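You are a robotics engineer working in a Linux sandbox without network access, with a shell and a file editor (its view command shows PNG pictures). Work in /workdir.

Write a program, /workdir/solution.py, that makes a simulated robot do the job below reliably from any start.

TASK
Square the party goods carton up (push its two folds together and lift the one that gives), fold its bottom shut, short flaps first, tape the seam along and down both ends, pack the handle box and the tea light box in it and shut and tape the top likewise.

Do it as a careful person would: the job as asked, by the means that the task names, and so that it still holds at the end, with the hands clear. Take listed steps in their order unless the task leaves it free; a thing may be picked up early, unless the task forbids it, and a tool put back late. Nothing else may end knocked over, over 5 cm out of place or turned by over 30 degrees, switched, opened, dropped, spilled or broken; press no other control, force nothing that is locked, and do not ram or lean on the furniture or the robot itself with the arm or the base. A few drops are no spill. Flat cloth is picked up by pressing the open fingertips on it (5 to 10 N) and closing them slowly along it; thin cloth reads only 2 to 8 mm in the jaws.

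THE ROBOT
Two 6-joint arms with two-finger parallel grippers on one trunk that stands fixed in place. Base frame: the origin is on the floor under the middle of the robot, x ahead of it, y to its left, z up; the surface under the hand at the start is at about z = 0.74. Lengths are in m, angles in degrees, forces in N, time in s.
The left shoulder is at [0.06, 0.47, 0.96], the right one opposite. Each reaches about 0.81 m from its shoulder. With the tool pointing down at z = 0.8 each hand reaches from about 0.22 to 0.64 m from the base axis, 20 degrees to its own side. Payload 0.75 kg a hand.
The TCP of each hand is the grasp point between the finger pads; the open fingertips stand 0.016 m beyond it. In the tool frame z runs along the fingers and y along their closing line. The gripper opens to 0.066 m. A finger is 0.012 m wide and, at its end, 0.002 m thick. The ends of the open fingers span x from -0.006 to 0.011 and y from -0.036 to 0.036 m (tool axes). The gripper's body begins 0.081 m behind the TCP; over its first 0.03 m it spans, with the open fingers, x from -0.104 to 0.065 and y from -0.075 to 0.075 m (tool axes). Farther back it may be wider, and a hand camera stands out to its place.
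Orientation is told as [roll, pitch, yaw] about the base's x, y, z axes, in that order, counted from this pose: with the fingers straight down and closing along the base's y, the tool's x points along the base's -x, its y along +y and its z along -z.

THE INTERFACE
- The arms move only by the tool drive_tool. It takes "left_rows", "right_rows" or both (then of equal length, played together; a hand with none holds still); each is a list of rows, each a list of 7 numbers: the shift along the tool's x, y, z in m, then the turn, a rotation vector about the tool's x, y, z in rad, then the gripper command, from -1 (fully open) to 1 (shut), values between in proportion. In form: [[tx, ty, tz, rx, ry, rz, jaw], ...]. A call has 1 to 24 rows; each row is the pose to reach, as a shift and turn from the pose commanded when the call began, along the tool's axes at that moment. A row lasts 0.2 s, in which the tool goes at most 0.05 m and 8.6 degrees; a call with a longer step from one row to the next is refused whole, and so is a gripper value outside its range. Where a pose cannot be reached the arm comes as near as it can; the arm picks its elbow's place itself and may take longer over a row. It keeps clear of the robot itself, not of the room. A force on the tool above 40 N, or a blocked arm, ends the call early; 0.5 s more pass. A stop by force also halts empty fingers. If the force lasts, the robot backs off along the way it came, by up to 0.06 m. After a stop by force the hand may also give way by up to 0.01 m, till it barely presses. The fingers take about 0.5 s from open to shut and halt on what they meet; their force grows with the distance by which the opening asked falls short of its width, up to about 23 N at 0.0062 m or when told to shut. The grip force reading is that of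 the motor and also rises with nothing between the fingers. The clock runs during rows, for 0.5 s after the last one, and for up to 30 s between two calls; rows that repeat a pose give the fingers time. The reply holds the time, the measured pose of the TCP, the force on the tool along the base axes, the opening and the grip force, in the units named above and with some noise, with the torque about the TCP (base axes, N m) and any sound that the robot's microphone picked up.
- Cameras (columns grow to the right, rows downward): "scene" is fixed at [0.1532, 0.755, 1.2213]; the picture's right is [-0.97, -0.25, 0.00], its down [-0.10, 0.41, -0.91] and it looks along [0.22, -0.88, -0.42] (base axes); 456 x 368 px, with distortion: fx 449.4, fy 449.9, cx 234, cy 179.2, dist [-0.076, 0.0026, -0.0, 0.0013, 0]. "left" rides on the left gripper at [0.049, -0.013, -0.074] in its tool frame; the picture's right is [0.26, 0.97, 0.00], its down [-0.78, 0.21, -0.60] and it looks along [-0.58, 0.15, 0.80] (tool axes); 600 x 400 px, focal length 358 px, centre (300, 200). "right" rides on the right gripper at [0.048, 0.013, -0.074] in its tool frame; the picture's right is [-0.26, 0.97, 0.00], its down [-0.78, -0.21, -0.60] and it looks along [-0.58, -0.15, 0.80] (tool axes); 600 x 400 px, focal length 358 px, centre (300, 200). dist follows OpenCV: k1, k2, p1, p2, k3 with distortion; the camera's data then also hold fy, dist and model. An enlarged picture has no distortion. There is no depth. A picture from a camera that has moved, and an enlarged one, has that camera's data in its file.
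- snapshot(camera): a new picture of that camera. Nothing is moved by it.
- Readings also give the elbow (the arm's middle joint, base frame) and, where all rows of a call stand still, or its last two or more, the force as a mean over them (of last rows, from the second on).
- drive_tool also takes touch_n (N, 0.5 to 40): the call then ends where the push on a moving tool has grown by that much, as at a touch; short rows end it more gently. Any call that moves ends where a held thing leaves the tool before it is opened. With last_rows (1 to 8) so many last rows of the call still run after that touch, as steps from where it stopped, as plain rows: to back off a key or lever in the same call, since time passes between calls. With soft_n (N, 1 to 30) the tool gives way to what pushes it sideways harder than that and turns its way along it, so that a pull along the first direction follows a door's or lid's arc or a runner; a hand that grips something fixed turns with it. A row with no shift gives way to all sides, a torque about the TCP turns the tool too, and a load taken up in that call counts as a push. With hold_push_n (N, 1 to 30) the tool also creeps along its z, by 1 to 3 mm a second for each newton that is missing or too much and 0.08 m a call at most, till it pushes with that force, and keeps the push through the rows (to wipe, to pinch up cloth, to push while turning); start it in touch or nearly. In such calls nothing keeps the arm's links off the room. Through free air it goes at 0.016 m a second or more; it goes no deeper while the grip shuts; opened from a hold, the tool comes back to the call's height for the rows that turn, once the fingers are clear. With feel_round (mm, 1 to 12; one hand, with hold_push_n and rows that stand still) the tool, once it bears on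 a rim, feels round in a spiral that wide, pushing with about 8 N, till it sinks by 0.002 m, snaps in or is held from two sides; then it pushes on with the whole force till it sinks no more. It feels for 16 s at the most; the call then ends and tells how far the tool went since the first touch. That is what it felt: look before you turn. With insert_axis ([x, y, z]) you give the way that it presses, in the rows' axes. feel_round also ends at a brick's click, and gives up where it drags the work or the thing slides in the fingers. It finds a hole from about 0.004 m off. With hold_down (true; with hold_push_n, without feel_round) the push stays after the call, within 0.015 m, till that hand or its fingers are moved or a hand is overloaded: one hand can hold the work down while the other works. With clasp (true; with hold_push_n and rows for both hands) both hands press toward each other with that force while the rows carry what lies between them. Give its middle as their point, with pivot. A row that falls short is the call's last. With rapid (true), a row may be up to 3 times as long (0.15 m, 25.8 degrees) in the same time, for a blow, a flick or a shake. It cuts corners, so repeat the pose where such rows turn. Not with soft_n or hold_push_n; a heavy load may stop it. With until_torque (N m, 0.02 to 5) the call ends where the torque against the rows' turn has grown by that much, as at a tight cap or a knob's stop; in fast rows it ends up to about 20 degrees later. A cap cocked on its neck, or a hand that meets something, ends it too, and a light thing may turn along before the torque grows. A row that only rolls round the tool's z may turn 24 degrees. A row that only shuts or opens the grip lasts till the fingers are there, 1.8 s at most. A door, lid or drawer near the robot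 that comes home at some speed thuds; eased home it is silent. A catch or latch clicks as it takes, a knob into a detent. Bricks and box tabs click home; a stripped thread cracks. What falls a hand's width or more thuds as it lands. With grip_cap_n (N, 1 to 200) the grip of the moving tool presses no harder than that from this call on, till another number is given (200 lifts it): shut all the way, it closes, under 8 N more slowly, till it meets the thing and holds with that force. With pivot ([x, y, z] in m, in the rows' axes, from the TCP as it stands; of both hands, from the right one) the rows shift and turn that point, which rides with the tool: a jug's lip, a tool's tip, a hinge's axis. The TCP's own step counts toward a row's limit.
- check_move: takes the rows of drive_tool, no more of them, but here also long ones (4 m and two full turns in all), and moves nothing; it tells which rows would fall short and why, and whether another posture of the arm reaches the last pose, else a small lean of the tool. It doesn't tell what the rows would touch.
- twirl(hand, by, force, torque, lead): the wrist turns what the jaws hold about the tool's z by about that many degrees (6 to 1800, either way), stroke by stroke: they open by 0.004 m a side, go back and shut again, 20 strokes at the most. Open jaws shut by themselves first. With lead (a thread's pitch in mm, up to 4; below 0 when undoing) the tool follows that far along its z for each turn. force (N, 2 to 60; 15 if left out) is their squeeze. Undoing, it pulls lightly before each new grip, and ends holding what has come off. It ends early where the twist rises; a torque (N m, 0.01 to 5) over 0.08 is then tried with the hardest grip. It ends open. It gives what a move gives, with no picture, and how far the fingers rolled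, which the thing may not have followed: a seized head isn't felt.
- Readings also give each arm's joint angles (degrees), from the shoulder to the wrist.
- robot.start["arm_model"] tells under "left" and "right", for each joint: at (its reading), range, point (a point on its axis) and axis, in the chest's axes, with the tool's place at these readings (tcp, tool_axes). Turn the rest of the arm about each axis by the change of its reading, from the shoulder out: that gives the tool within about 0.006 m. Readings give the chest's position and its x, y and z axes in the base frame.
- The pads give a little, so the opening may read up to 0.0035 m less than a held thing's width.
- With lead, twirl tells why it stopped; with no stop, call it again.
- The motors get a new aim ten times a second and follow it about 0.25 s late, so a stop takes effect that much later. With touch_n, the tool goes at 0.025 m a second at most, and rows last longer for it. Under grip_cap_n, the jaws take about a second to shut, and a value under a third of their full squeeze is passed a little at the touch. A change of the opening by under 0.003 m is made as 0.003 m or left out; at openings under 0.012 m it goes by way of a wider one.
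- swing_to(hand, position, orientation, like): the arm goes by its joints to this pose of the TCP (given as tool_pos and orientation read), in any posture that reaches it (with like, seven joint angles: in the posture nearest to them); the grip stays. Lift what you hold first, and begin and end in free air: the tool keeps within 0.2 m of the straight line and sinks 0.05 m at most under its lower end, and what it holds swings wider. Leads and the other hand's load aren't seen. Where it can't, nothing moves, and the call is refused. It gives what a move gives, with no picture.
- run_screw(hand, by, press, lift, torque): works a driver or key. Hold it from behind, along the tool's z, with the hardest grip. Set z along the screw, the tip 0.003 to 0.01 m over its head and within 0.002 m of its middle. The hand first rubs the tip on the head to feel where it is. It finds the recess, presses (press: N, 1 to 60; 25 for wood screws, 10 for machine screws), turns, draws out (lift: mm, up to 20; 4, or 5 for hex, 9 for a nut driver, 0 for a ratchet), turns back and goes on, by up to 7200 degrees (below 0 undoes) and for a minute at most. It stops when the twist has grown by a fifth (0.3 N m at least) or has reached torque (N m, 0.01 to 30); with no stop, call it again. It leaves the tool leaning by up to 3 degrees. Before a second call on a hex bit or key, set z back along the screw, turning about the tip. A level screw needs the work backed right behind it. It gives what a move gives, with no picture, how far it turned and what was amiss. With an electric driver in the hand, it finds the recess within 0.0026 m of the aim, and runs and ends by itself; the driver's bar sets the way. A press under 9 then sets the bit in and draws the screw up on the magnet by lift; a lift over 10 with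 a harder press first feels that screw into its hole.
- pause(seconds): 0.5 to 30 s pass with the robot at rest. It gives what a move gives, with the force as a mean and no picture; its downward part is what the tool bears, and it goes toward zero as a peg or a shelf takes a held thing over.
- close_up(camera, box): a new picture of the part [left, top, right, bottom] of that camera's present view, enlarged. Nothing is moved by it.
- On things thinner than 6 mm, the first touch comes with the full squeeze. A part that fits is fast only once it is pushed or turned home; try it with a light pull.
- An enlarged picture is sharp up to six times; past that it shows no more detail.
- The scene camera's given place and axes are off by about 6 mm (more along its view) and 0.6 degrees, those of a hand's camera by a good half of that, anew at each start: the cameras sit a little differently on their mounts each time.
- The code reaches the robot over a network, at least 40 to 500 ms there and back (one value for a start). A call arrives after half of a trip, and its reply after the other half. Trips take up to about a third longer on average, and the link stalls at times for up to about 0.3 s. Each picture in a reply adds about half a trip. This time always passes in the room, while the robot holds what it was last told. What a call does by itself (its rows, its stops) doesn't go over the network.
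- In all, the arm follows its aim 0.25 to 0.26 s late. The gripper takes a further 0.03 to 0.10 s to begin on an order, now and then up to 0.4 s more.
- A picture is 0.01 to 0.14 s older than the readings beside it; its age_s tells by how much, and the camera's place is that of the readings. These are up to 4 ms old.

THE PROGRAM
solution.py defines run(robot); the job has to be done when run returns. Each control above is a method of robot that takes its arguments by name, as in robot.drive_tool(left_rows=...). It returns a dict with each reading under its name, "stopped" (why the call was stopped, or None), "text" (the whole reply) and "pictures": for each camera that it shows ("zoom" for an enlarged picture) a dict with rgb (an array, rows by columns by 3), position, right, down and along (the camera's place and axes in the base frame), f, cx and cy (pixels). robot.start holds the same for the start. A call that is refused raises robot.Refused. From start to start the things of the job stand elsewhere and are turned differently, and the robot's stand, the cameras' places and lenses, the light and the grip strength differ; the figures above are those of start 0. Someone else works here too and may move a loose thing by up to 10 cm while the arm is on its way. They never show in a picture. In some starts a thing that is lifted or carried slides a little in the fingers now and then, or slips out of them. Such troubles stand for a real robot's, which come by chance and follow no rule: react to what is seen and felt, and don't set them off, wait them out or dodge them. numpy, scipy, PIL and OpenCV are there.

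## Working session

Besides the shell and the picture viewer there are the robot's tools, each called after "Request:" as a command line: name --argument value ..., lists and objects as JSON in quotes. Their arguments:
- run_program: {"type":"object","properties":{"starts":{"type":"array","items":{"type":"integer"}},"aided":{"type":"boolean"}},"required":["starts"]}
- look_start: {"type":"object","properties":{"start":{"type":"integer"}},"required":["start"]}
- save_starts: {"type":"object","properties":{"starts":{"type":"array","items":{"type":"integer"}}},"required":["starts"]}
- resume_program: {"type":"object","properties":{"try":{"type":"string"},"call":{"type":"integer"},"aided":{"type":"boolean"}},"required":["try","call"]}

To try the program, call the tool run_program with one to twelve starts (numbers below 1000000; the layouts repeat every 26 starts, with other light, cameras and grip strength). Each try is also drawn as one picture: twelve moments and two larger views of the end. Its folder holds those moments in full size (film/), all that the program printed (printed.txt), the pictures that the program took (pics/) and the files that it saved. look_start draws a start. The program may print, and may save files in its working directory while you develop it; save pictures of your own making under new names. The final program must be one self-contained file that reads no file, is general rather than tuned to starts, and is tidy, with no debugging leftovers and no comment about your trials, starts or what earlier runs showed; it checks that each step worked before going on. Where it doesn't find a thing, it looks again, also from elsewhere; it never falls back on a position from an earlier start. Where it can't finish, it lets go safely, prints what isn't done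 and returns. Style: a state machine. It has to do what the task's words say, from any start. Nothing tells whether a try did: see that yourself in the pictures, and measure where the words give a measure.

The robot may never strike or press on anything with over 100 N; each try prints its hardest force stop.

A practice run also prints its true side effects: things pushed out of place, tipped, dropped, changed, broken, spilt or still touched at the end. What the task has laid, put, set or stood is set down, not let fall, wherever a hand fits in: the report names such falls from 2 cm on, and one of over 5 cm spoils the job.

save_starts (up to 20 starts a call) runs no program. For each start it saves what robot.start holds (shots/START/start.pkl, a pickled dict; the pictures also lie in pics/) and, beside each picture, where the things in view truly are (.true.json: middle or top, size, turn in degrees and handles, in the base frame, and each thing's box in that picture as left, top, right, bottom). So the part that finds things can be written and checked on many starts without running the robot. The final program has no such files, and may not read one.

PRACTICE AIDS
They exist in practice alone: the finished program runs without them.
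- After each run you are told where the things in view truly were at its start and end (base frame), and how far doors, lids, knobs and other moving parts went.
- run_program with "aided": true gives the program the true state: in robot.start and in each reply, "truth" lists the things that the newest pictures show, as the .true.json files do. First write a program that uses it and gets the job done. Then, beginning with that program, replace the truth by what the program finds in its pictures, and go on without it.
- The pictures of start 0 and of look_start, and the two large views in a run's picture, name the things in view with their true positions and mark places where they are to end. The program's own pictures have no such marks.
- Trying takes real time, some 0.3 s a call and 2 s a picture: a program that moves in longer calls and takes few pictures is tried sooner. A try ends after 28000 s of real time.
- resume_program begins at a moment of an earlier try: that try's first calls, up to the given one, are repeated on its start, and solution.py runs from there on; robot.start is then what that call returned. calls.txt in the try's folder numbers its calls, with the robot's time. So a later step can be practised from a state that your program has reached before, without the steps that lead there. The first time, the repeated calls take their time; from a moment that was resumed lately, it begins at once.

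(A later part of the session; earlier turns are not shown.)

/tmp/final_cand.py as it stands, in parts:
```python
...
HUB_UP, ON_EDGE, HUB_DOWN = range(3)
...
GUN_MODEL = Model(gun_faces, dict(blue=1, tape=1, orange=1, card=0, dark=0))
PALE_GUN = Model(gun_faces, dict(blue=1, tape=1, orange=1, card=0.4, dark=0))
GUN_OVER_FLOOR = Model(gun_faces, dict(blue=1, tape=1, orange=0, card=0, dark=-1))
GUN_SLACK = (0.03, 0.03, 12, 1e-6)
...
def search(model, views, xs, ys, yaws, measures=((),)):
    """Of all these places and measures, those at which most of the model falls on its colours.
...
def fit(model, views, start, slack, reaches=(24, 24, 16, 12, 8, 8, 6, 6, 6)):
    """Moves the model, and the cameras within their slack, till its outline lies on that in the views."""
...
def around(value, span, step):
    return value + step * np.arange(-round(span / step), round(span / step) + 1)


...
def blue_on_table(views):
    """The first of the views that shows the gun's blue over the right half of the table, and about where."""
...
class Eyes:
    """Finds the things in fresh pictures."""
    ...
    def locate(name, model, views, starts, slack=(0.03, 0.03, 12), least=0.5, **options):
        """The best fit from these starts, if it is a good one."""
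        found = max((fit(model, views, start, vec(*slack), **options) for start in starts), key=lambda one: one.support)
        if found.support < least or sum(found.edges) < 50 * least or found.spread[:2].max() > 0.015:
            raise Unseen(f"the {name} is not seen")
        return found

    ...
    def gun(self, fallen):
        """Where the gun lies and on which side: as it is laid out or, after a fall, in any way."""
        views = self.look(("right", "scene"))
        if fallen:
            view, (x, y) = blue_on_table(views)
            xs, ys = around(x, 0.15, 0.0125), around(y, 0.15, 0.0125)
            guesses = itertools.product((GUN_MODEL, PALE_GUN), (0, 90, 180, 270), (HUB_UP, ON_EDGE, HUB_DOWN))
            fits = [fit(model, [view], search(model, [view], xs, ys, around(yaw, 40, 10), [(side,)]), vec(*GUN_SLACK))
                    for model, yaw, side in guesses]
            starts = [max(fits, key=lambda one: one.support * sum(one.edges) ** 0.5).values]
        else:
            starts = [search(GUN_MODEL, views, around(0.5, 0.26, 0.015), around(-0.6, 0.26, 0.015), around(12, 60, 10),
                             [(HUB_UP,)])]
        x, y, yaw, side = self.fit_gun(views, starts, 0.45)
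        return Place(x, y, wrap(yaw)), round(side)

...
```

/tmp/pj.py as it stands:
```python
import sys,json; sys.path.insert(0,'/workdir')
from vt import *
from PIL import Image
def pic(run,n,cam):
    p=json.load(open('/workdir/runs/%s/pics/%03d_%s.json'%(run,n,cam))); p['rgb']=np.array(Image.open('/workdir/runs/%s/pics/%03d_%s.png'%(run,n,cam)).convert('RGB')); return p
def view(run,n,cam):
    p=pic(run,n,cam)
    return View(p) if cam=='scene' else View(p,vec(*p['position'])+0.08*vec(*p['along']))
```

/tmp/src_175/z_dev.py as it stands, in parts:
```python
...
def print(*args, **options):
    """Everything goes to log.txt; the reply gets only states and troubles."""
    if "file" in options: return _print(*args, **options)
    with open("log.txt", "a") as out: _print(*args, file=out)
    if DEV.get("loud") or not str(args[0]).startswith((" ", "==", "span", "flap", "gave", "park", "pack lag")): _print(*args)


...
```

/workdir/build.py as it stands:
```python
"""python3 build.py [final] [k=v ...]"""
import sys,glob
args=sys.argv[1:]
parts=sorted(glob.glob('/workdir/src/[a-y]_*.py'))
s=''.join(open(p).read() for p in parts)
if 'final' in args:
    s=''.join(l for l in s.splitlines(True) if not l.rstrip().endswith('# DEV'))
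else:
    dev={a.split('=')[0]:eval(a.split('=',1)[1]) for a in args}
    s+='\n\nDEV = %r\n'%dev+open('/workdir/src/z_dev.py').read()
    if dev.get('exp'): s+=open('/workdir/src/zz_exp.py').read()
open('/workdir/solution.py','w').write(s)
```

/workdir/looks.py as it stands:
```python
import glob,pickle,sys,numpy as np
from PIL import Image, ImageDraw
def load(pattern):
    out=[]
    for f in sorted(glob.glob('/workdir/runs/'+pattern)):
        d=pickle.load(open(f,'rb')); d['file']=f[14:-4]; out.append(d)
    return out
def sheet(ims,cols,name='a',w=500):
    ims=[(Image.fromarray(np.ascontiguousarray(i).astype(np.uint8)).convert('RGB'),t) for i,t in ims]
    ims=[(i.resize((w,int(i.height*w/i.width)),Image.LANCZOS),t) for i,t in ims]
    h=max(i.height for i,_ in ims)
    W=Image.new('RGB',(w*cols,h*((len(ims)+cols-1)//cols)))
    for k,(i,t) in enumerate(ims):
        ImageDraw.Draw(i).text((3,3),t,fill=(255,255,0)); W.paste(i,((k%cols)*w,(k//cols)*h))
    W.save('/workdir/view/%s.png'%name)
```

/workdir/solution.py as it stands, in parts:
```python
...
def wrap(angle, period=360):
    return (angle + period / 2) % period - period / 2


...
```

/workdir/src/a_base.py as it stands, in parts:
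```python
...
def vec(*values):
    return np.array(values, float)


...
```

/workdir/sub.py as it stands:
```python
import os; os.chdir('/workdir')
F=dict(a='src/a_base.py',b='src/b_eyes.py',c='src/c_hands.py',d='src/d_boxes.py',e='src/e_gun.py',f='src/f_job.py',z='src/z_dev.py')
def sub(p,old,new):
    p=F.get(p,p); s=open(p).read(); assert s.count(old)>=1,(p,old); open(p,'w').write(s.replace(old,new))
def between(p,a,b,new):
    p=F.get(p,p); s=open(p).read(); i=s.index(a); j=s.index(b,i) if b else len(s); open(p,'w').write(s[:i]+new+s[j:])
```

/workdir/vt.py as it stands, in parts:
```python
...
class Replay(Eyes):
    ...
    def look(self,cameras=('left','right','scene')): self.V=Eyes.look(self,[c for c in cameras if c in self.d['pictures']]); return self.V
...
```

Request:
run_program --starts '[278,277,273,274]' --aided true

```text
start 278: the program ran to its end; ended at 39 s after 23 calls; force stops 0; side effects: none; picture: runs/176_start278/film.png
truly, at the start (base frame, m): handle box middle [0.295, 0.243, 0.759], turned 10.0 degrees; party goods carton inside top [0.234, -0.003, 0.828], turned -88.0 degrees; tea light box middle [0.47, 0.32, 0.758], turned 103.0 degrees; party goods carton front top flap middle [0.393, 0.003, 0.742], turned to 0.0 degrees (shut 90.0, open 0.0); party goods carton left top flap middle [0.387, 0.038, 0.749], turned to 0.0 degrees (shut 90.0, open 0.0); party goods carton left wall middle [0.287, 0.034, 0.749], turned to 2.0 degrees (shut 90.0, open 0.0); party goods carton back wall middle [0.295, -0.171, 0.752], turned to 178.0 degrees (shut 90.0, open 0.0); party goods carton back top flap middle [0.399, -0.167, 0.752], turned to 0.0 degrees (shut 90.0, open 0.0); party goods carton front bottom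 flap middle [0.185, -0.005, 0.742], turned to 0.0 degrees (shut 90.0, open 0.0); party goods carton left bottom flap middle [0.188, 0.03, 0.749], turned to 0.0 degrees (shut 90.0, open 0.0); party goods carton back bottom flap middle [0.192, -0.175, 0.752], turned to 0.0 degrees (shut 90.0, open 0.0); carton leaflet middle [0.687, -0.056, 0.873], turned -95.0 degrees; blue tape gun middle [0.402, -0.431, 0.769], turned 10.0 degrees
truly, at the end (base frame, m): handle box middle [0.295, 0.243, 0.759], turned 10.0 degrees; party goods carton inside top [0.234, -0.003, 0.828], turned -88.0 degrees; tea light box middle [0.47, 0.32, 0.758], turned 103.0 degrees; party goods carton back bottom flap middle [0.192, -0.175, 0.752], turned to 0.0 degrees (shut 90.0, open 0.0); party goods carton back wall middle [0.295, -0.171, 0.752], turned to 178.0 degrees (shut 90.0, open 0.0); blue tape gun middle [0.402, -0.431, 0.769], turned 10.0 degrees; party goods carton back top flap middle [0.399, -0.167, 0.752], turned to 0.0 degrees (shut 90.0, open 0.0); party goods carton front bottom flap middle [0.185, -0.005, 0.742], turned to 0.0 degrees (shut 90.0, open 0.0)
truly, parts that move: party goods carton front top flap turns from 90 (shut) to 0 (open) degrees: 0 at the start, 0 to 0 on the way, 0 at the end; party goods carton left top flap turns from 90 (shut) to 0 (open) degrees: 0 at the start, 0 to 0 on the way, 0 at the end; party goods carton left wall turns from 90 (shut) to 0 (open) degrees: 2 at the start, 2 to 2 on the way, 2 at the end; party goods carton back wall turns from 90 (shut) to 0 (open) degrees: 178 at the start, 178 to 178 on the way, 178 at the end; party goods carton back top flap turns from 90 (shut) to 0 (open) degrees: 0 at the start, 0 to 0 on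 the way, 0 at the end; party goods carton front bottom flap turns from 90 (shut) to 0 (open) degrees: 0 at the start, 0 to 0 on the way, 0 at the end; party goods carton left bottom flap turns from 90 (shut) to 0 (open) degrees: 0 at the start, 0 to 0 on the way, 0 at the end; party goods carton back bottom flap turns from 90 (shut) to 0 (open) degrees: 0 at the start, 0 to 0 on the way, 0 at the end
first [ 0.432 -0.421  9.878]
[ 0.3  -0.29  1.07] False [ 0.436 -0.421 10.012] 0
[ 0.3  -0.29  1.07] True [ 0.436 -0.422 10.039] 0
[ 0.3 -0.3  1.2] False [ 0.425 -0.416  9.767] 0
[ 0.3 -0.3  1.2] True [ 0.424 -0.415  9.697] 0
[ 0.24 -0.3   1.08] False [ 0.435 -0.421  9.857] 0
[ 0.24 -0.3   1.08] True [ 0.436 -0.421 10.026] 0

start 277: the program ran to its end; ended at 44 s after 23 calls; force stops 0; side effects: none; picture: runs/176_start277/film.png
truly, at the start (base frame, m): party goods carton middle [0.404, -0.048, 0.742], turned -80.0 degrees; handle box middle [0.32, 0.164, 0.759], turned 39.0 degrees; party goods carton inside top [0.35, -0.057, 0.828], turned -80.0 degrees; tea light box middle [0.522, 0.239, 0.758], turned -4.0 degrees; party goods carton front bottom flap middle [0.302, -0.065, 0.742], turned to 0.0 degrees (shut 90.0, open 0.0); party goods carton left bottom flap middle [0.3, -0.03, 0.749], turned to 0.0 degrees (shut 90.0, open 0.0); party goods carton left wall middle [0.398, -0.014, 0.749], turned to 2.0 degrees (shut 90.0, open 0.0); party goods carton back bottom flap middle [0.33, -0.233, 0.752], turned to 0.0 degrees (shut 90.0, open 0.0); party goods carton back wall middle [0.433, -0.216, 0.752], turned to 178.0 degrees (shut 90.0, open 0.0); party goods carton left top flap middle [0.497, 0.003, 0.749], turned to 0.0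 degrees (shut 90.0, open 0.0); party goods carton front top flap middle [0.507, -0.031, 0.742], turned to 0.0 degrees (shut 90.0, open 0.0); party goods carton back top flap middle [0.535, -0.198, 0.752], turned to 0.0 degrees (shut 90.0, open 0.0)
truly, at the end (base frame, m): party goods carton middle [0.404, -0.048, 0.742], turned -80.0 degrees; handle box middle [0.32, 0.164, 0.759], turned 39.0 degrees; party goods carton inside top [0.35, -0.057, 0.828], turned -80.0 degrees; tea light box middle [0.522, 0.239, 0.758], turned -4.0 degrees; party goods carton back bottom flap middle [0.33, -0.233, 0.752], turned to 0.0 degrees (shut 90.0, open 0.0); blue tape gun middle [0.404, -0.501, 0.769], turned 10.0 degrees; party goods carton back wall middle [0.433, -0.216, 0.752], turned to 178.0 degrees (shut 90.0, open 0.0); party goods carton front bottom flap middle [0.302, -0.065, 0.742], turned to 0.0 degrees (shut 90.0, open 0.0); party goods carton left bottom flap middle [0.3, -0.03, 0.749], turned to 0.0 degrees (shut 90.0, open 0.0)
truly, parts that move: party goods carton front bottom flap turns from 90 (shut) to 0 (open) degrees: 0 at the start, 0 to 0 on the way, 0 at the end; party goods carton left bottom flap turns from 90 (shut) to 0 (open) degrees: 0 at the start, 0 to 0 on the way, 0 at the end; party goods carton left wall turns from 90 (shut) to 0 (open) degrees: 2 at the start, 2 to 2 on the way, 2 at the end; party goods carton back bottom flap turns from 90 (shut) to 0 (open) degrees: 0 at the start, 0 to 0 on the way, 0 at the end; party goods carton back wall turns from 90 (shut) to 0 (open) degrees: 178 at the start, 178 to 178 on the way, 178 at the end; party goods carton left top flap turns from 90 (shut) to 0 (open) degrees: 0 at the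 start, 0 to 0 on the way, 0 at the end; party goods carton front top flap turns from 90 (shut) to 0 (open) degrees: 0 at the start, 0 to 0 on the way, 0 at the end; party goods carton back top flap turns from 90 (shut) to 0 (open) degrees: 0 at the start, 0 to 0 on the way, 0 at the end
first [ 0.436 -0.478 10.908]
[ 0.33 -0.28  1.16] False [ 0.439 -0.471 11.486] 0
[ 0.33 -0.28  1.16] True [ 0.438 -0.472 11.543] 0
[ 0.49 -0.28  1.1 ] False [ 0.434 -0.473 10.181] 0
[ 0.49 -0.28  1.1 ] True [ 0.433 -0.473 10.126] 0
[ 0.22 -0.35  1.06] False [ 0.437 -0.474 10.547] 0
[ 0.22 -0.35  1.06] True [ 0.436 -0.476 10.476] 0

start 273: the program ran to its end; ended at 31 s after 23 calls; force stops 0; side effects: none; picture: runs/176_start273/film.png
truly, at the start (base frame, m): party goods carton middle [0.43, -0.03, 0.742], turned -90.0 degrees; handle box middle [0.366, 0.178, 0.759], turned 103.0 degrees; party goods carton inside top [0.375, -0.03, 0.828], turned -90.0 degrees; tea light box middle [0.586, 0.275, 0.758], turned 90.0 degrees; party goods carton back wall middle [0.43, -0.2, 0.752], turned to 178.0 degrees (shut 90.0, open 0.0); party goods carton back bottom flap middle [0.326, -0.2, 0.752], turned to 0.0 degrees (shut 90.0, open 0.0); party goods carton front bottom flap middle [0.326, -0.03, 0.742], turned to 0.0 degrees (shut 90.0, open 0.0); party goods carton right bottom flap middle [0.33, -0.235, 0.745], turned to -0.0 degrees (shut 90.0, open 0.0); party goods carton left wall middle [0.43, 0.005, 0.749], turned to 2.0 degrees (shut 90.0, open 0.0); party goods carton left bottom flap middle [0.33, 0.005, 0.749], turned to 0.0 degrees (shut 90.0, open 0.0); party goods carton back top flap middle [0.534, -0.2, 0.752], turned to 0.0 degrees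 (shut 90.0, open 0.0); party goods carton front top flap middle [0.534, -0.03, 0.742], turned to 0.0 degrees (shut 90.0, open 0.0); party goods carton left top flap middle [0.53, 0.005, 0.749], turned to 0.0 degrees (shut 90.0, open 0.0); blue tape gun middle [0.454, -0.501, 0.769], turned 10.0 degrees; carton leaflet middle [0.814, -0.135, 0.873], turned -90.0 degrees
truly, at the end (base frame, m): party goods carton middle [0.43, -0.03, 0.742], turned -90.0 degrees; handle box middle [0.366, 0.178, 0.759], turned 103.0 degrees; party goods carton inside top [0.375, -0.03, 0.828], turned -90.0 degrees; tea light box middle [0.586, 0.275, 0.758], turned 90.0 degrees; party goods carton right bottom flap middle [0.33, -0.235, 0.745], turned to -0.0 degrees (shut 90.0, open 0.0); party goods carton back bottom flap middle [0.326, -0.2, 0.752], turned to 0.0 degrees (shut 90.0, open 0.0); party goods carton back wall middle [0.43, -0.2, 0.752], turned to 178.0 degrees (shut 90.0, open 0.0); blue tape gun middle [0.454, -0.501, 0.769], turned 10.0 degrees; party goods carton back top flap middle [0.534, -0.2, 0.752], turned to 0.0 degrees (shut 90.0, open 0.0)
truly, parts that move: party goods carton back wall turns from 90 (shut) to 0 (open) degrees: 178 at the start, 178 to 178 on the way, 178 at the end; party goods carton back bottom flap turns from 90 (shut) to 0 (open) degrees: 0 at the start, 0 to 0 on the way, 0 at the end; party goods carton front bottom flap turns from 90 (shut) to 0 (open) degrees: 0 at the start, 0 to 0 on the way, 0 at the end; party goods carton right bottom flap turns from 90 (shut) to 0 (open) degrees: -0 at the start, -0 to -0 on the way, -0 at the end; party goods carton left wall turns from 90 (shut) to 0 (open) degrees: 2 at the start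, 2 to 2 on the way, 2 at the end; party goods carton left bottom flap turns from 90 (shut) to 0 (open) degrees: 0 at the start, 0 to 0 on the way, 0 at the end; party goods carton back top flap turns from 90 (shut) to 0 (open) degrees: 0 at the start, 0 to 0 on the way, 0 at the end; party goods carton front top flap turns from 90 (shut) to 0 (open) degrees: 0 at the start, 0 to 0 on the way, 0 at the end
first [ 0.488 -0.487 10.299]
[ 0.38 -0.29  1.16] False [ 0.492 -0.484 10.643] 0
[ 0.38 -0.29  1.16] True [ 0.492 -0.485 10.595] 0
[ 0.36 -0.27  1.1 ] False [ 0.49  -0.489 10.937] 0
[ 0.36 -0.27  1.1 ] True [ 0.489 -0.49  10.935] 0
[ 0.28 -0.36  1.06] False [ 0.491 -0.485 10.64 ] 0
[ 0.28 -0.36  1.06] True [ 0.49  -0.485 10.437] 0

start 274: the program ran to its end; ended at 31 s after 23 calls; force stops 0; side effects: none; picture: runs/176_start274/film.png
truly, at the start (base frame, m): party goods carton middle [0.442, -0.072, 0.742], turned -72.0 degrees; handle box middle [0.407, 0.299, 0.759], turned 96.0 degrees; party goods carton inside top [0.39, -0.089, 0.828], turned -72.0 degrees; tea light box middle [0.561, 0.269, 0.758], turned 33.0 degrees; party goods carton left bottom flap middle [0.336, -0.07, 0.749], turned to 0.0 degrees (shut 90.0, open 0.0); party goods carton front bottom flap middle [0.343, -0.104, 0.742], turned to 0.0 degrees (shut 90.0, open 0.0); party goods carton left wall middle [0.431, -0.039, 0.749], turned to 2.0 degrees (shut 90.0, open 0.0); party goods carton left top flap middle [0.526, -0.008, 0.749], turned to 0.0 degrees (shut 90.0, open 0.0); party goods carton back bottom flap middle [0.396, -0.266, 0.752], turned to 0.0 degrees (shut 90.0, open 0.0); party goods carton front top flap middle [0.541, -0.04, 0.742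], turned to 0.0 degrees (shut 90.0, open 0.0); party goods carton back wall middle [0.495, -0.234, 0.752], turned to 178.0 degrees (shut 90.0, open 0.0)
truly, at the end (base frame, m): party goods carton middle [0.442, -0.072, 0.742], turned -72.0 degrees; handle box middle [0.407, 0.299, 0.759], turned 96.0 degrees; party goods carton inside top [0.39, -0.089, 0.828], turned -72.0 degrees; tea light box middle [0.561, 0.269, 0.758], turned 33.0 degrees; party goods carton back bottom flap middle [0.396, -0.266, 0.752], turned to 0.0 degrees (shut 90.0, open 0.0); party goods carton back wall middle [0.495, -0.234, 0.752], turned to 178.0 degrees (shut 90.0, open 0.0); blue tape gun middle [0.585, -0.532, 0.769], turned 23.0 degrees; party goods carton back top flap middle [0.594, -0.201, 0.752], turned to -0.0 degrees (shut 90.0, open 0.0); party goods carton front bottom flap middle [0.343, -0.104, 0.742], turned to 0.0 degrees (shut 90.0, open 0.0); party goods carton left bottom flap middle [0.336, -0.07, 0.749], turned to 0.0 degrees (shut 90.0, open 0.0)
truly, parts that move: party goods carton left bottom flap turns from 90 (shut) to 0 (open) degrees: 0 at the start, 0 to 0 on the way, 0 at the end; party goods carton front bottom flap turns from 90 (shut) to 0 (open) degrees: 0 at the start, 0 to 0 on the way, 0 at the end; party goods carton left wall turns from 90 (shut) to 0 (open) degrees: 2 at the start, 2 to 2 on the way, 2 at the end; party goods carton left top flap turns from 90 (shut) to 0 (open) degrees: 0 at the start, 0 to 0 on the way, 0 at the end; party goods carton back bottom flap turns from 90 (shut) to 0 (open) degrees: 0 at the start, 0 to 0 on the way, 0 at the end; party goods carton front top flap turns from 90 (shut) to 0 (open) degrees: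 0 at the start, 0 to 0 on the way, 0 at the end; party goods carton back wall turns from 90 (shut) to 0 (open) degrees: 178 at the start, 178 to 178 on the way, 178 at the end; party goods carton back top flap turns from 90 (shut) to 0 (open) degrees: -0 at the start, -0 to -0 on the way, -0 at the end
first [ 0.609 -0.508 23.74 ]
[ 0.48 -0.29  1.14] False [ 0.613 -0.506 23.499] 0
[ 0.48 -0.29  1.14] True [ 0.601 -0.478 43.884] 1
[ 0.47 -0.28  1.15] False [ 0.611 -0.505 23.502] 0
[ 0.47 -0.28  1.15] True [ 0.597 -0.481 44.069] 1
[ 0.4  -0.38  1.06] False [ 0.611 -0.505 23.595] 0
[ 0.4  -0.38  1.06] True [ 0.612 -0.503 23.29 ] 0
```

```bash
cd /workdir; cp /tmp/final_cand.py solution.py
```

```text
(no output)
```

```bash
cd /workdir; ls runs/176_start274/pics/*.png | xargs -n1 basename | tr '\n' ' '; sed -n '/    def fit_gun/,/    def gun(self/p' solution.py; sed -n '/    def locate/,/^    def /p' solution.py; sed -n '/^def blue_on_table/,/^class\|^def [a-z]/p' solution.py; sed -n '/^def fit(/,/^def [a-z]/p' solution.py; sed -n '/^def search(/,/^def [a-z]/p' solution.py; ls /tmp/*.py | tail -40 | xargs -n1 basename | tr '\n' ' '; ls -t /tmp/*.py | head -12; nproc
```

```text
000_left.png 000_right.png 000_scene.png 009_right.png 010_scene.png 012_right.png 013_scene.png 014_right.png 015_scene.png 018_right.png 019_scene.png 020_right.png 021_scene.png 024_right.png 025_scene.png 026_right.png 027_scene.png     def fit_gun(self, views, starts, least):
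        """Glare pales the gun's tape, and its handle may be seen against the dark floor."""
        for model in (GUN_MODEL, PALE_GUN, GUN_OVER_FLOOR):
            with contextlib.suppress(Unseen):
                return self.locate("tape gun", model, views, starts, GUN_SLACK, least).values
        raise Unseen("the tape gun is not seen")

    def gun(self, fallen):
    def locate(name, model, views, starts, slack=(0.03, 0.03, 12), least=0.5, **options):
        """The best fit from these starts, if it is a good one."""
        found = max((fit(model, views, start, vec(*slack), **options) for start in starts), key=lambda one: one.support)
        if found.support < least or sum(found.edges) < 50 * least or found.spread[:2].max() > 0.015:
            raise Unseen(f"the {name} is not seen")
        return found

    def fit_gun(self, views, starts, least):
def blue_on_table(views):
    """The first of the views that shows the gun's blue over the right half of the table, and about where."""
    for view in views:
        position, rays = view.rays(np.argwhere(view.shares["blue"] > 0.6)[:, ::-1].astype(float))
        depths = (TABLE + 0.04 - position[2]) / np.minimum(rays[:, 2], -1e-3)
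        points = (position + depths[:, None] * rays)[:, :2]
        near = np.all(np.abs(points - (0.47, -0.5)) < (0.35, 0.48), axis=1)
        if np.sum(depths[near] ** 2) / view.focal.prod() > 0.0008:
            return view, np.median(points[near], axis=0)
    raise Unseen("the tape gun is not seen")


def sunk_edge(views, found, end, flap):
def fit(model, views, start, slack, reaches=(24, 24, 16, 12, 8, 8, 6, 6, 6)):
    """Moves the model, and the cameras within their slack, till its outline lies on that in the views."""
    maps = [view.evidence(model.colours) for view in views]
    faces = placed(model, start)
    edges = edge_spots(faces, np.ptp(faces[:, 0], axis=0).max() / 35)
    count = len(start)
    slacks = np.concatenate([slack] + [view.slack for view in views])
    expected = np.concatenate([start, np.zeros(7 * len(views))])
    state = np.concatenate([start] + [aim(view, faces, image) for view, image in zip(views, maps)])
    for reach in reaches:
        faces = placed(model, state[:count])
        nudged = [placed(model, state[:count] + 0.01 * nudge) for nudge in np.diag(slack)]
        normal, pull, agreeing, telling = np.eye(len(state)), (expected - state) / slacks, [], []
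        for number, (view, image) in enumerate(zip(views, maps)):
            own = slice(count + 7 * number, count + 7 * number + 7)
            scale = max(1, 0.3 / np.linalg.norm(faces[:, 0].mean(axis=0) - view.position))
            keep, normals, offsets, sharp = find_outline(view, image, faces, edges, state[own], reach * scale)
            normals, offsets = normals / scale, offsets / scale
            index, shares = edges[0][keep], edges[1][keep]
            points = spots(faces, index, shares)
            tried = ([view.project(spots(other, index, shares), state[own]) for other in nudged]
                     + [view.project(points, state[own] + 0.01 * nudge) for nudge in np.diag(view.slack)])
            slopes = ((np.array(tried) - view.project(points, state[own])) * normals).sum(axis=2).T / 0.01
            slopes[:, -1] = view.slack[-1]
            rows = np.zeros((len(keep), len(state)))
            rows[:, :count], rows[:, own] = slopes[:, :count], slopes[:, count:]
            used = sharp | (offsets != 0)
            trust = np.clip(1 - (offsets / (0.8 * reach)) ** 2, 0, 1) ** 2
            weights = used * trust * 12 / reach / (10 + used.sum() / 15)
            normal += rows.T @ (weights[:, None] * rows)
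            pull += rows.T @ (weights * offsets)
            agreeing.append(np.sum(sharp & (np.abs(offsets) < 2.5)))
            telling.append(np.sum(sharp | (np.abs(offsets) >= 2.5)))
        state = state + slacks * np.linalg.solve(normal, pull)
    spread = slack * np.sqrt(np.diag(np.linalg.inv(normal))[:count])
    return Fit(state[:count], spread, sum(agreeing) / (sum(telling) + 5), agreeing, state[count:].reshape(-1, 7))


def around(value, span, step):
def search(model, views, xs, ys, yaws, measures=((),)):
    """Of all these places and measures, those at which most of the model falls on its colours.

    A hand's camera is allowed to see the model somewhat off, as far as it may be turned.
    """
    step, middle = xs[1] - xs[0], vec(xs.mean(), ys.mean(), TABLE)
    maps, allowances = [], []
    for view in views:
        distance = np.linalg.norm(middle - view.position)
        maps.append(cv2.GaussianBlur(view.evidence(model.colours), (0, 0),
                                     0.3 * step * view.focal[0] / distance))
        offsets = np.mgrid[-6:7, -6:7] * step / (view.slack[0] * distance + view.slack[3])
        allowances.append(-0.03 * (offsets ** 2).sum(axis=0))
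    shifts = np.stack(np.meshgrid(xs, ys, [0], indexing="ij"), axis=-1)
    random, best = np.random.default_rng(0), (-np.inf, None)
    for own in measures:
        faces = np.array(model.faces(*own))
        ends = np.cumsum(np.linalg.norm(np.cross(faces[:, 1], faces[:, 2]), axis=1))
        points = spots(faces, np.searchsorted(ends, np.linspace(0, ends[-1], 200)), random.beta(0.7, 0.7, (200, 2)))
        for yaw in yaws:
            cloud = shifts + points @ rot_z(yaw).T
            scores = sum(ndimage.grey_dilation(sample(image, view.project(cloud)).mean(axis=2), structure=allowance)
                         for view, image, allowance in zip(views, maps, allowances))
            if scores.max() > best[0]:
                best = scores.max(), vec(*shifts.reshape(-1, 3)[scores.argmax(), :2], yaw, *own)
    return best[1]


def aim(view, faces, evidence):
final_175.py final_cand.py fit.py fw.py g.py g1.py g2.py g3.py g4.py g5.py g6.py g7.py k.py k2.py m.py nw.py nw2.py p.py p1.py p2.py packed.py pj.py q.py r.py r1.py r2.py ra.py rb.py rl.py s2.py scan.py t.py t1.py t2.py tab.py tl.py v.py vs.py walls.py zz_exp_drops.py /tmp/final_cand.py
/tmp/clear2.py
/tmp/clear.py
/tmp/packed.py
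/tmp/far.py
/tmp/walls.py
/tmp/final_175.py
/tmp/pj.py
/tmp/final_174.py
/tmp/g7.py
/tmp/g6.py
/tmp/g5.py
2
```

```bash
cd /workdir; cat /tmp/g7.py | head -50; cat > /tmp/g8.py <<'E'
import sys; sys.path.insert(0,'/tmp'); sys.path.insert(0,'/workdir')
from pj import *
import time
for n in (14,20,26):
    views=[view('176_start274',n,'right'),view('176_start274',n+1,'scene')]
    t=time.time()
    v,(x,y)=blue_on_table(views)
    xs, ys = around(x, 0.15, 0.0125), around(y, 0.15, 0.0125)
    print(n,round(x,3),round(y,3))
    out=[]
    for model,yaw,side in itertools.product((GUN_MODEL, PALE_GUN), (0, 90, 180, 270), (HUB_UP, ON_EDGE, HUB_DOWN)):
        s=search(model,[v],xs,ys,around(yaw,40,10),[(side,)])
        f=fit(model,[v],s,vec(*GUN_SLACK)); out.append((f.support*sum(f.edges)**.5,model is PALE_GUN,np.round(s,3),np.round(f.values,3),round(f.support,2),f.edges))
    for o in sorted(out,key=lambda o:-o[0])[:5]: print('  ',o)
    print('  ups',[o for o in out if o[3][3]==0 and abs(o[2][2])<45])
    print(time.time()-t)
E
python3 /tmp/g8.py; python3 - <<'E'
import sys; sys.path.insert(0,'/workdir')
import numpy as np
from PIL import Image
from looks import sheet
sheet([(np.array(Image.open('/workdir/runs/176_start274/pics/%03d_right.png'%n).convert('RGB')),str(n)) for n in (9,14,20,26)],4,'a',380)
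E
```

```text
import sys; sys.path.insert(0,'/workdir')
from vt import *
M=Model(gun_faces, dict(blue=1, tape=1, orange=0, card=0, dark=-1))
for d in load('169_start242/look_*_gun_below.pkl')+load('173*/look_*_gun_below.pkl'):
    r=Replay(d); res=r.again(); m,V,s,f0=r.last[0]
    f=fit(M,V,s,vec(*GUN_SLACK)); print(d['file'],f0.values.round(3),round(f0.support,2),f0.spread[:2].round(3),'|',f.values.round(3),round(f.support,2),f.edges,f.spread[:2].round(3), {k:round(float(v[385:395,330:380].mean()),2) for k,v in V[0].shares.items() if v[385:395,330:380].mean()>0.1})
14 0.562 -0.515
   (np.float64(8.922483043363375), True, array([ 0.6  , -0.465, 50.   ,  1.   ]), array([ 0.613, -0.467, 46.046,  1.   ]), np.float64(0.63), [np.int64(200)])
   (np.float64(8.531650631618714), False, array([ 0.612, -0.478, 30.   ,  0.   ]), array([ 0.633, -0.492, 25.499,  0.   ]), np.float64(0.69), [np.int64(154)])
   (np.float64(8.344343997951757), True, array([ 0.612, -0.478, 30.   ,  0.   ]), array([ 0.627, -0.492, 26.279,  0.   ]), np.float64(0.65), [np.int64(165)])
   (np.float64(8.199009941145931), True, array([ 0.612, -0.478, 40.   ,  1.   ]), array([ 0.615, -0.47 , 45.511,  1.   ]), np.float64(0.61), [np.int64(181)])
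   (np.float64(8.120109797000215), False, array([ 0.6  , -0.465, 50.   ,  1.   ]), array([ 0.612, -0.468, 45.981,  1.   ]), np.float64(0.61), [np.int64(177)])
  ups [(np.float64(8.531650631618714), False, array([ 0.612, -0.478, 30.   ,  0.   ]), array([ 0.633, -0.492, 25.499,  0.   ]), np.float64(0.69), [np.int64(154)]), (np.float64(8.344343997951757), True, array([ 0.612, -0.478, 30.   ,  0.   ]), array([ 0.627, -0.492, 26.279,  0.   ]), np.float64(0.65), [np.int64(165)])]
4.614500522613525
20 0.562 -0.514
   (np.float64(9.316207022316892), True, array([ 0.599, -0.464, 50.   ,  1.   ]), array([ 0.603, -0.463, 46.912,  1.   ]), np.float64(0.65), [np.int64(208)])
   (np.float64(8.799381315251143), False, array([ 0.612, -0.477, 30.   ,  0.   ]), array([ 0.629, -0.491, 26.12 ,  0.   ]), np.float64(0.7), [np.int64(160)])
   (np.float64(8.719196037046851), True, array([ 0.612, -0.464, 40.   ,  1.   ]), array([ 0.605, -0.464, 46.572,  1.   ]), np.float64(0.63), [np.int64(189)])
   (np.float64(8.343022508295176), True, array([ 0.612, -0.477, 30.   ,  0.   ]), array([ 0.626, -0.488, 26.199,  0.   ]), np.float64(0.64), [np.int64(168)])
   (np.float64(8.076691567461289), False, array([ 0.599, -0.464, 50.   ,  1.   ]), array([ 0.606, -0.468, 46.774,  1.   ]), np.float64(0.6), [np.int64(182)])
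  ups [(np.float64(8.799381315251143), False, array([ 0.612, -0.477, 30.   ,  0.   ]), array([ 0.629, -0.491, 26.12 ,  0.   ]), np.float64(0.7), [np.int64(160)]), (np.float64(8.343022508295176), True, array([ 0.612, -0.477, 30.   ,  0.   ]), array([ 0.626, -0.488, 26.199,  0.   ]), np.float64(0.64), [np.int64(168)])]
4.543151378631592
26 0.532 -0.53
   (np.float64(12.232704249446966), True, array([ 0.607, -0.48 , 20.   ,  0.   ]), array([ 0.617, -0.491, 24.394,  0.   ]), np.float64(0.85), [np.int64(209)])
   (np.float64(12.20380752488897), False, array([ 0.607, -0.48 , 20.   ,  0.   ]), array([ 0.618, -0.492, 24.3  ,  0.   ]), np.float64(0.88), [np.int64(192)])
   (np.float64(7.260071407130133), False, array([ 0.582, -0.468, 50.   ,  1.   ]), array([ 0.611, -0.474, 43.953,  1.   ]), np.float64(0.6), [np.int64(148)])
   (np.float64(6.395842515025831), True, array([ 0.582, -0.468, 50.   ,  1.   ]), array([ 0.6  , -0.479, 45.913,  1.   ]), np.float64(0.52), [np.int64(152)])
   (np.float64(5.371774846623301), True, array([ 0.594, -0.48 , 40.   ,  1.   ]), array([ 0.606, -0.497, 46.49 ,  1.   ]), np.float64(0.46), [np.int64(135)])
  ups [(np.float64(12.20380752488897), False, array([ 0.607, -0.48 , 20.   ,  0.   ]), array([ 0.618, -0.492, 24.3  ,  0.   ]), np.float64(0.88), [np.int64(192)]), (np.float64(12.232704249446966), True, array([ 0.607, -0.48 , 20.   ,  0.   ]), array([ 0.617, -0.491, 24.394,  0.   ]), np.float64(0.85), [np.int64(209)])]
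4.650310039520264
```

View /workdir/view/a.png

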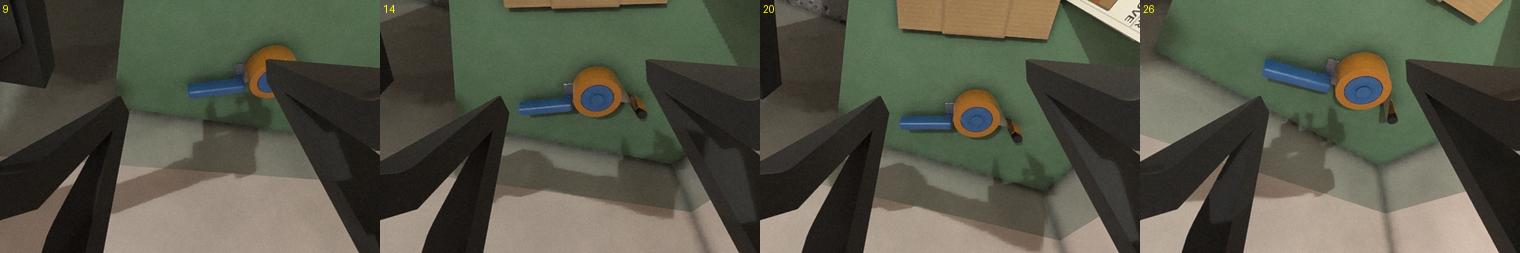

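```bash
cd /workdir; grep -n "GUN_SLACK =\|GUN_SLACK," solution.py | head -3; sed -n '/^class Replay/,/^def \|^class [A-Q]/p' vt.py | head -30; cat > /tmp/g9.py <<'E'
import sys,os; os.environ['OMP_NUM_THREADS']='1'; os.environ['OPENBLAS_NUM_THREADS']='1'
sys.path.insert(0,'/tmp'); sys.path.insert(0,'/workdir')
from pj import *
import glob,pickle,multiprocessing as mp
def both(views):
    try: v,(x,y)=blue_on_table(views)
    except Unseen: return None
    xs, ys = around(x, 0.15, 0.0125), around(y, 0.15, 0.0125); one=[];two=[]
    for model,yaw,side in itertools.product((GUN_MODEL, PALE_GUN), (0, 90, 180, 270), (HUB_UP, ON_EDGE, HUB_DOWN)):
        f=fit(model,[v],search(model,[v],xs,ys,around(yaw,40,10),[(side,)]),vec(*GUN_SLACK)); one.append((f,model))
    m=lambda f:f.support*sum(f.edges)**.5
    one.sort(key=lambda o:-m(o[0]))
    two=[fit(model,[v],f.values,vec(*GUN_SLACK)) for f,model in one[:6]]
    a=one[0][0]; b=max(two,key=m)
    return '%s %.1f | %s %.1f %s'%(a.values.round(2),m(a),b.values.round(2),m(b),'DIFF' if round(a.values[3])!=round(b.values[3]) or abs(wrap(a.values[2]-b.values[2]))>20 else '')
def job(c):
    if isinstance(c,tuple): return c,both([view(c[0],c[1],'right'),view(c[0],c[1]+1,'scene')])
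    d=pickle.load(open(c,'rb')); r=Replay(d)
    return c[14:],both(r.look(('right','scene')))
if __name__=='__main__':
    cases=[('176_start274',n) for n in (14,20)]
    fs=[]
    for f in sorted(glob.glob('/workdir/runs/1[67]*/look_*_gun.pkl')):
        d=pickle.load(open(f,'rb'))
        if d.get('args') and d['args'][0] is True: fs.append(f)
    print(len(fs),flush=True)
    cases+=fs[::max(1,len(fs)//26)][:28]
    for r in mp.Pool(2).imap(job,cases): print(*r,flush=True)
E
timeout 150 python3 /tmp/g9.py
```

```text
573:GUN_SLACK = (0.03, 0.03, 12, 1e-6)
832:                return self.locate("tape gun", model, views, starts, GUN_SLACK, least).values
class Replay(Eyes):
    def __init__(self,d):
        class A:
            def pose(s,h): return Pose(*d['hands'][h])
            def links(s,h):
                pose=s.pose(h); q=posture(h,pose,-30)
                if q is None or globals().get('NOARM'): return np.array([SHOULDER[h]-5*UP])
                e=SHOULDER[h]+rot_z(-SIDE[h]*q[0])@rot_y(q[1]+ELBOW_OFFSET)@UP*UPPER_ARM; J=[SHOULDER[h],e,pose.p-HAND*pose.R[:,2],pose.p]
                return np.concatenate([np.linspace(a,b,12) for a,b in zip(J,J[1:])])
            def width(s,h): return d['hands'][h][2]
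            def call(s,tool,camera): return dict(pictures=d['pictures'])
        Eyes.__init__(self,A()); self.d=d; self.last=[]
        if 'mounts' in d: self.mounts=copy.deepcopy(d['mounts'])
        self.astride=d.get('astride')
    def look(self,cameras=('left','right','scene')): self.V=Eyes.look(self,[c for c in cameras if c in self.d['pictures']]); return self.V
    def locate(self,name,model,views,starts,slack=(0.03,0.03,12),least=0,**k):
        F=[fit(model,views,s,vec(*slack),**k) for s in starts]; i=int(np.argmax([f.support for f in F])); self.all=F
        self.last.append((model,views,starts[i],F[i])); return F[i]
    def again(self):
        d=self.d; return getattr(self,d['kind'])(*[Place(*a[2]) if isinstance(a,tuple) and len(a)==3 and isinstance(a[0],str) and a[0]=='@' else a for a in d['args']],**d['options'])
    def info(self,i=-1):
        m,V,s,f=self.last[i]
        return 'sup %.2f %s spr %s rot %s sw %s ds %s'%(f.support,[int(x) for x in f.edges],(f.spread[:3]*(1e3,1e3,1)).round(1),np.degrees(np.linalg.norm(f.corrections[:,:3],axis=1)).round(1),f.corrections[:,6].round(1),((f.values-s)[:3]*(1e3,1e3,1)).round(0))
    def pics(self,i=-1):
        m,V,s,f=self.last[i]; return [(overlay(v,m,f.values,c),self.d['file']) for v,c in zip(V,f.corrections)]
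def err(p,t,period=360): return '%5.1f %5.1f %5.1f'%((p[0]-t[0])*1e3,(p[1]-t[1])*1e3,wrap(p[2]-t[2],period))
57
('176_start274', 14) [ 0.61 -0.47 46.05  1.  ] 8.9 | [ 0.62 -0.47 45.99  1.  ] 8.8 
('176_start274', 20) [ 0.6  -0.46 46.91  1.  ] 9.3 | [ 0.6  -0.46 46.81  1.  ] 9.2 
164_start184/look_762_gun.pkl [ 0.6  -0.58 29.68  0.  ] 10.8 | [ 0.6  -0.58 28.92  0.  ] 9.5 
164_start202/look_244_gun.pkl [ 0.38 -0.5   1.93  0.  ] 11.4 | [ 0.38 -0.5   1.91  0.  ] 11.4 
164_start205/look_328_gun.pkl [ 0.49 -0.72 -2.69  0.  ] 11.6 | [ 0.49 -0.72 -2.53  0.  ] 11.7 
169_start240/look_316_gun.pkl [  0.6   -0.53 231.86   2.  ] 14.1 | [  0.61  -0.53 233.01   2.  ] 13.1 
169_start240/look_352_gun.pkl [  0.61  -0.53 229.71   2.  ] 14.8 | [  0.61  -0.53 230.34   2.  ] 13.6 
169_start240/look_389_gun.pkl [  0.6   -0.54 223.18   2.  ] 12.5 | [  0.61  -0.54 223.62   2.  ] 12.1 
169_start240/look_426_gun.pkl [  0.61  -0.55 218.68   2.  ] 13.9 | [  0.61  -0.55 218.89   2.  ] 14.1 
169_start240/look_471_gun.pkl [  0.61  -0.56 214.98   2.  ] 11.7 | [  0.61  -0.56 213.79   2.  ] 12.3 
169_start240/look_489_gun.pkl [  0.46  -0.26 302.24   1.  ] 1.8 | [  0.46  -0.23 302.08   1.  ] 0.4 
169_start240/look_545_gun.pkl [  0.43  -0.49 198.7    2.  ] 8.3 | [  0.43  -0.49 198.72   2.  ] 8.3 
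169_start240/look_557_gun.pkl [  0.43  -0.49 198.89   2.  ] 6.5 | [  0.43  -0.49 198.87   2.  ] 6.5 
169_start242/look_279_gun.pkl [ 0.45 -0.67  6.    0.  ] 10.6 | [ 0.45 -0.68  5.82  0.  ] 10.7 
169_start242/look_668_gun.pkl [ 0.44 -0.67  5.92  0.  ] 10.8 | [ 0.44 -0.67  5.71  0.  ] 10.8 
169_start250/look_671_gun.pkl [ 0.45 -0.66 -0.2   1.  ] 8.7 | [ 0.45 -0.65  0.09  1.  ] 8.9 
169_start250/look_680_gun.pkl [  0.42  -0.69 -22.85   1.  ] 9.5 | [  0.42  -0.69 -22.65   1.  ] 9.5 
169_start250/look_689_gun.pkl [  0.37  -0.72 -43.95   1.  ] 10.4 | [  0.37  -0.72 -44.04   1.  ] 10.4 
169_start250/look_701_gun.pkl [ 0.29 -0.81 -3.73  1.  ] 5.4 | [ 0.29 -0.81 -3.66  1.  ] 5.5 
169_start250/look_725_gun.pkl [ 0.28 -0.81 -2.56  1.  ] 4.8 | [ 0.27 -0.8  -1.9   1.  ] 4.7 
169_start250/look_752_gun.pkl [ 0.27 -0.79  1.23  1.  ] 5.8 | [ 0.26 -0.79  1.25  1.  ] 5.8 
170_start5/look_039_gun.pkl [  0.38  -0.53 -14.79   1.  ] 2.8 | [  0.35  -0.51 -11.92   1.  ] 1.8 
170_start5/look_045_gun.pkl [  0.39  -0.5  -17.99   1.  ] 3.9 | [  0.38  -0.5  -17.87   1.  ] 3.8 
170_start5/look_051_gun.pkl [  0.37  -0.53 -14.02   1.  ] 3.3 | [  0.37  -0.53 -13.94   1.  ] 3.6 
170_start5/look_057_gun.pkl [  0.26  -0.5  127.2    2.  ] 4.6 | [  0.25  -0.47 128.14   2.  ] 5.4 
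170_start5/look_063_gun.pkl [  0.27  -0.52 127.22   2.  ] 5.4 | [  0.26  -0.48 127.5    2.  ] 5.4 
170_start5/look_070_gun.pkl [  0.38  -0.49 -14.45   1.  ] 3.2 | [  0.39  -0.48 -19.82   1.  ] 2.1 
170_start5/look_076_gun.pkl [  0.44  -0.54 301.03   1.  ] 8.0 | [  0.39  -0.5  -17.65   1.  ] 5.1 DIFF
170_start5/look_085_gun.pkl [  0.36  -0.6  -41.36   0.  ] 13.9 | [  0.36  -0.59 -41.14   0.  ] 14.0 
173_start0/look_031_gun.pkl [  0.46  -0.64 139.96   1.  ] 10.7 | [  0.47  -0.64 140.15   1.  ] 10.7 
```

```bash
cd /workdir; cat > /tmp/g10.py <<'E'
import sys,os; os.environ['OMP_NUM_THREADS']='1'; os.environ['OPENBLAS_NUM_THREADS']='1'
sys.path.insert(0,'/tmp'); sys.path.insert(0,'/workdir')
from pj import *
import glob,pickle,multiprocessing as mp
def final(views,starts):
    for model in (GUN_MODEL, PALE_GUN, GUN_OVER_FLOOR):
        try:
            f=Eyes.locate('g',model,views,starts,GUN_SLACK,0.45); return '%s s%.2f'%(f.values.round(2),f.support)
        except Unseen: pass
    return 'unseen'
def both(views):
    try: v,(x,y)=blue_on_table(views)
    except Unseen: return None
    xs, ys = around(x, 0.15, 0.0125), around(y, 0.15, 0.0125)
    fits=[fit(model,[v],search(model,[v],xs,ys,around(yaw,40,10),[(side,)]),vec(*GUN_SLACK)) for model,yaw,side in itertools.product((GUN_MODEL, PALE_GUN), (0, 90, 180, 270), (HUB_UP, ON_EDGE, HUB_DOWN))]
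    m=lambda f:f.support*sum(f.edges)**.5
    best=max(fits,key=m); near=[f.values for f in fits if m(f)>=0.9*m(best)]
    if all(round(n[3])==round(best.values[3]) and abs(wrap(n[2]-best.values[2]))<20 for n in near): return None
    return final(views,[best.values]),final(views,near),len(near)
def job(c):
    if isinstance(c,tuple): return c,both([view(c[0],c[1],'right'),view(c[0],c[1]+1,'scene')])
    d=pickle.load(open(c,'rb')); r=Replay(d)
    return c[14:],both(r.look(('right','scene')))
if __name__=='__main__':
    cases=[('176_start274',n) for n in (14,20)]
    for f in sorted(glob.glob('/workdir/runs/1[67]*/look_*_gun.pkl')):
        d=pickle.load(open(f,'rb'))
        if d.get('args') and d['args'][0] is True: cases.append(f)
    for r in mp.Pool(2).imap(job,cases):
        if r[1]: print(*r,flush=True)
    print('done',len(cases))
E
timeout 200 python3 /tmp/g10.py
```

```text
('176_start274', 14) ('[ 0.6  -0.48 43.83  1.  ] s0.71', '[ 0.62 -0.5  23.58  0.  ] s0.75', 5)
('176_start274', 20) ('[ 0.6  -0.48 44.    1.  ] s0.70', '[ 0.62 -0.5  23.52  0.  ] s0.75', 3)
169_start250/look_671_gun.pkl ('[ 0.46 -0.65  1.74  1.  ] s0.66', '[ 0.46 -0.65  1.74  1.  ] s0.66', 2)
169_start250/look_674_gun.pkl ('[ 0.47 -0.65  0.23  1.  ] s0.79', '[ 0.47 -0.65  0.23  1.  ] s0.79', 2)
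169_start250/look_683_gun.pkl ('[  0.49  -0.72 311.58   1.  ] s0.61', '[  0.42  -0.69 -21.34   1.  ] s0.78', 3)
170_start5/look_048_gun.pkl ('unseen', 'unseen', 3)
170_start5/look_057_gun.pkl ('[  0.27  -0.49 127.8    2.  ] s0.45', '[  0.27  -0.49 127.8    2.  ] s0.45', 2)
173_start0/look_059_gun.pkl ('[ 0.4  -0.62 13.88  0.  ] s0.73', '[ 0.4  -0.62 13.88  0.  ] s0.73', 4)
done 59
```

```bash
cd /workdir; python3 - <<'E'
from sub import *
sub('b','''            starts = [max(fits, key=lambda one: one.support * sum(one.edges) ** 0.5).values]
''','''            merits = [one.support * sum(one.edges) ** 0.5 for one in fits]
            starts = [one.values for one, merit in zip(fits, merits) if merit >= 0.9 * max(merits)]
''')
E
python3 build.py final; awk 'length>120' solution.py | wc -l; diff /tmp/final_cand.py solution.py; tail -4 solution.py; cp solution.py /tmp/final_177.py
python3 - <<'E'
import sys; sys.path.insert(0,'/tmp'); sys.path.insert(0,'/workdir')
from pj import *
import solution as S
class T(S.Eyes):
    def __init__(s): pass
    def look(s,c): return [view('176_start274',14,'right'),view('176_start274',15,'scene')]
print(T().gun(True),T().gun(False))
E
```

```text
0
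844c844,845
<             starts = [max(fits, key=lambda one: one.support * sum(one.edges) ** 0.5).values]
---
>             merits = [one.support * sum(one.edges) ** 0.5 for one in fits]
>             starts = [one.values for one, merit in zip(fits, merits) if merit >= 0.9 * max(merits)]


def run(robot):
    Job(robot).run()
(Place(x=np.float64(0.6174378950708876), y=np.float64(-0.5047686250577168), yaw=np.float64(23.581918838208793)), 0) (Place(x=np.float64(0.6147879469627954), y=np.float64(-0.5057332398095707), yaw=np.float64(23.485171918442262)), 0)
```

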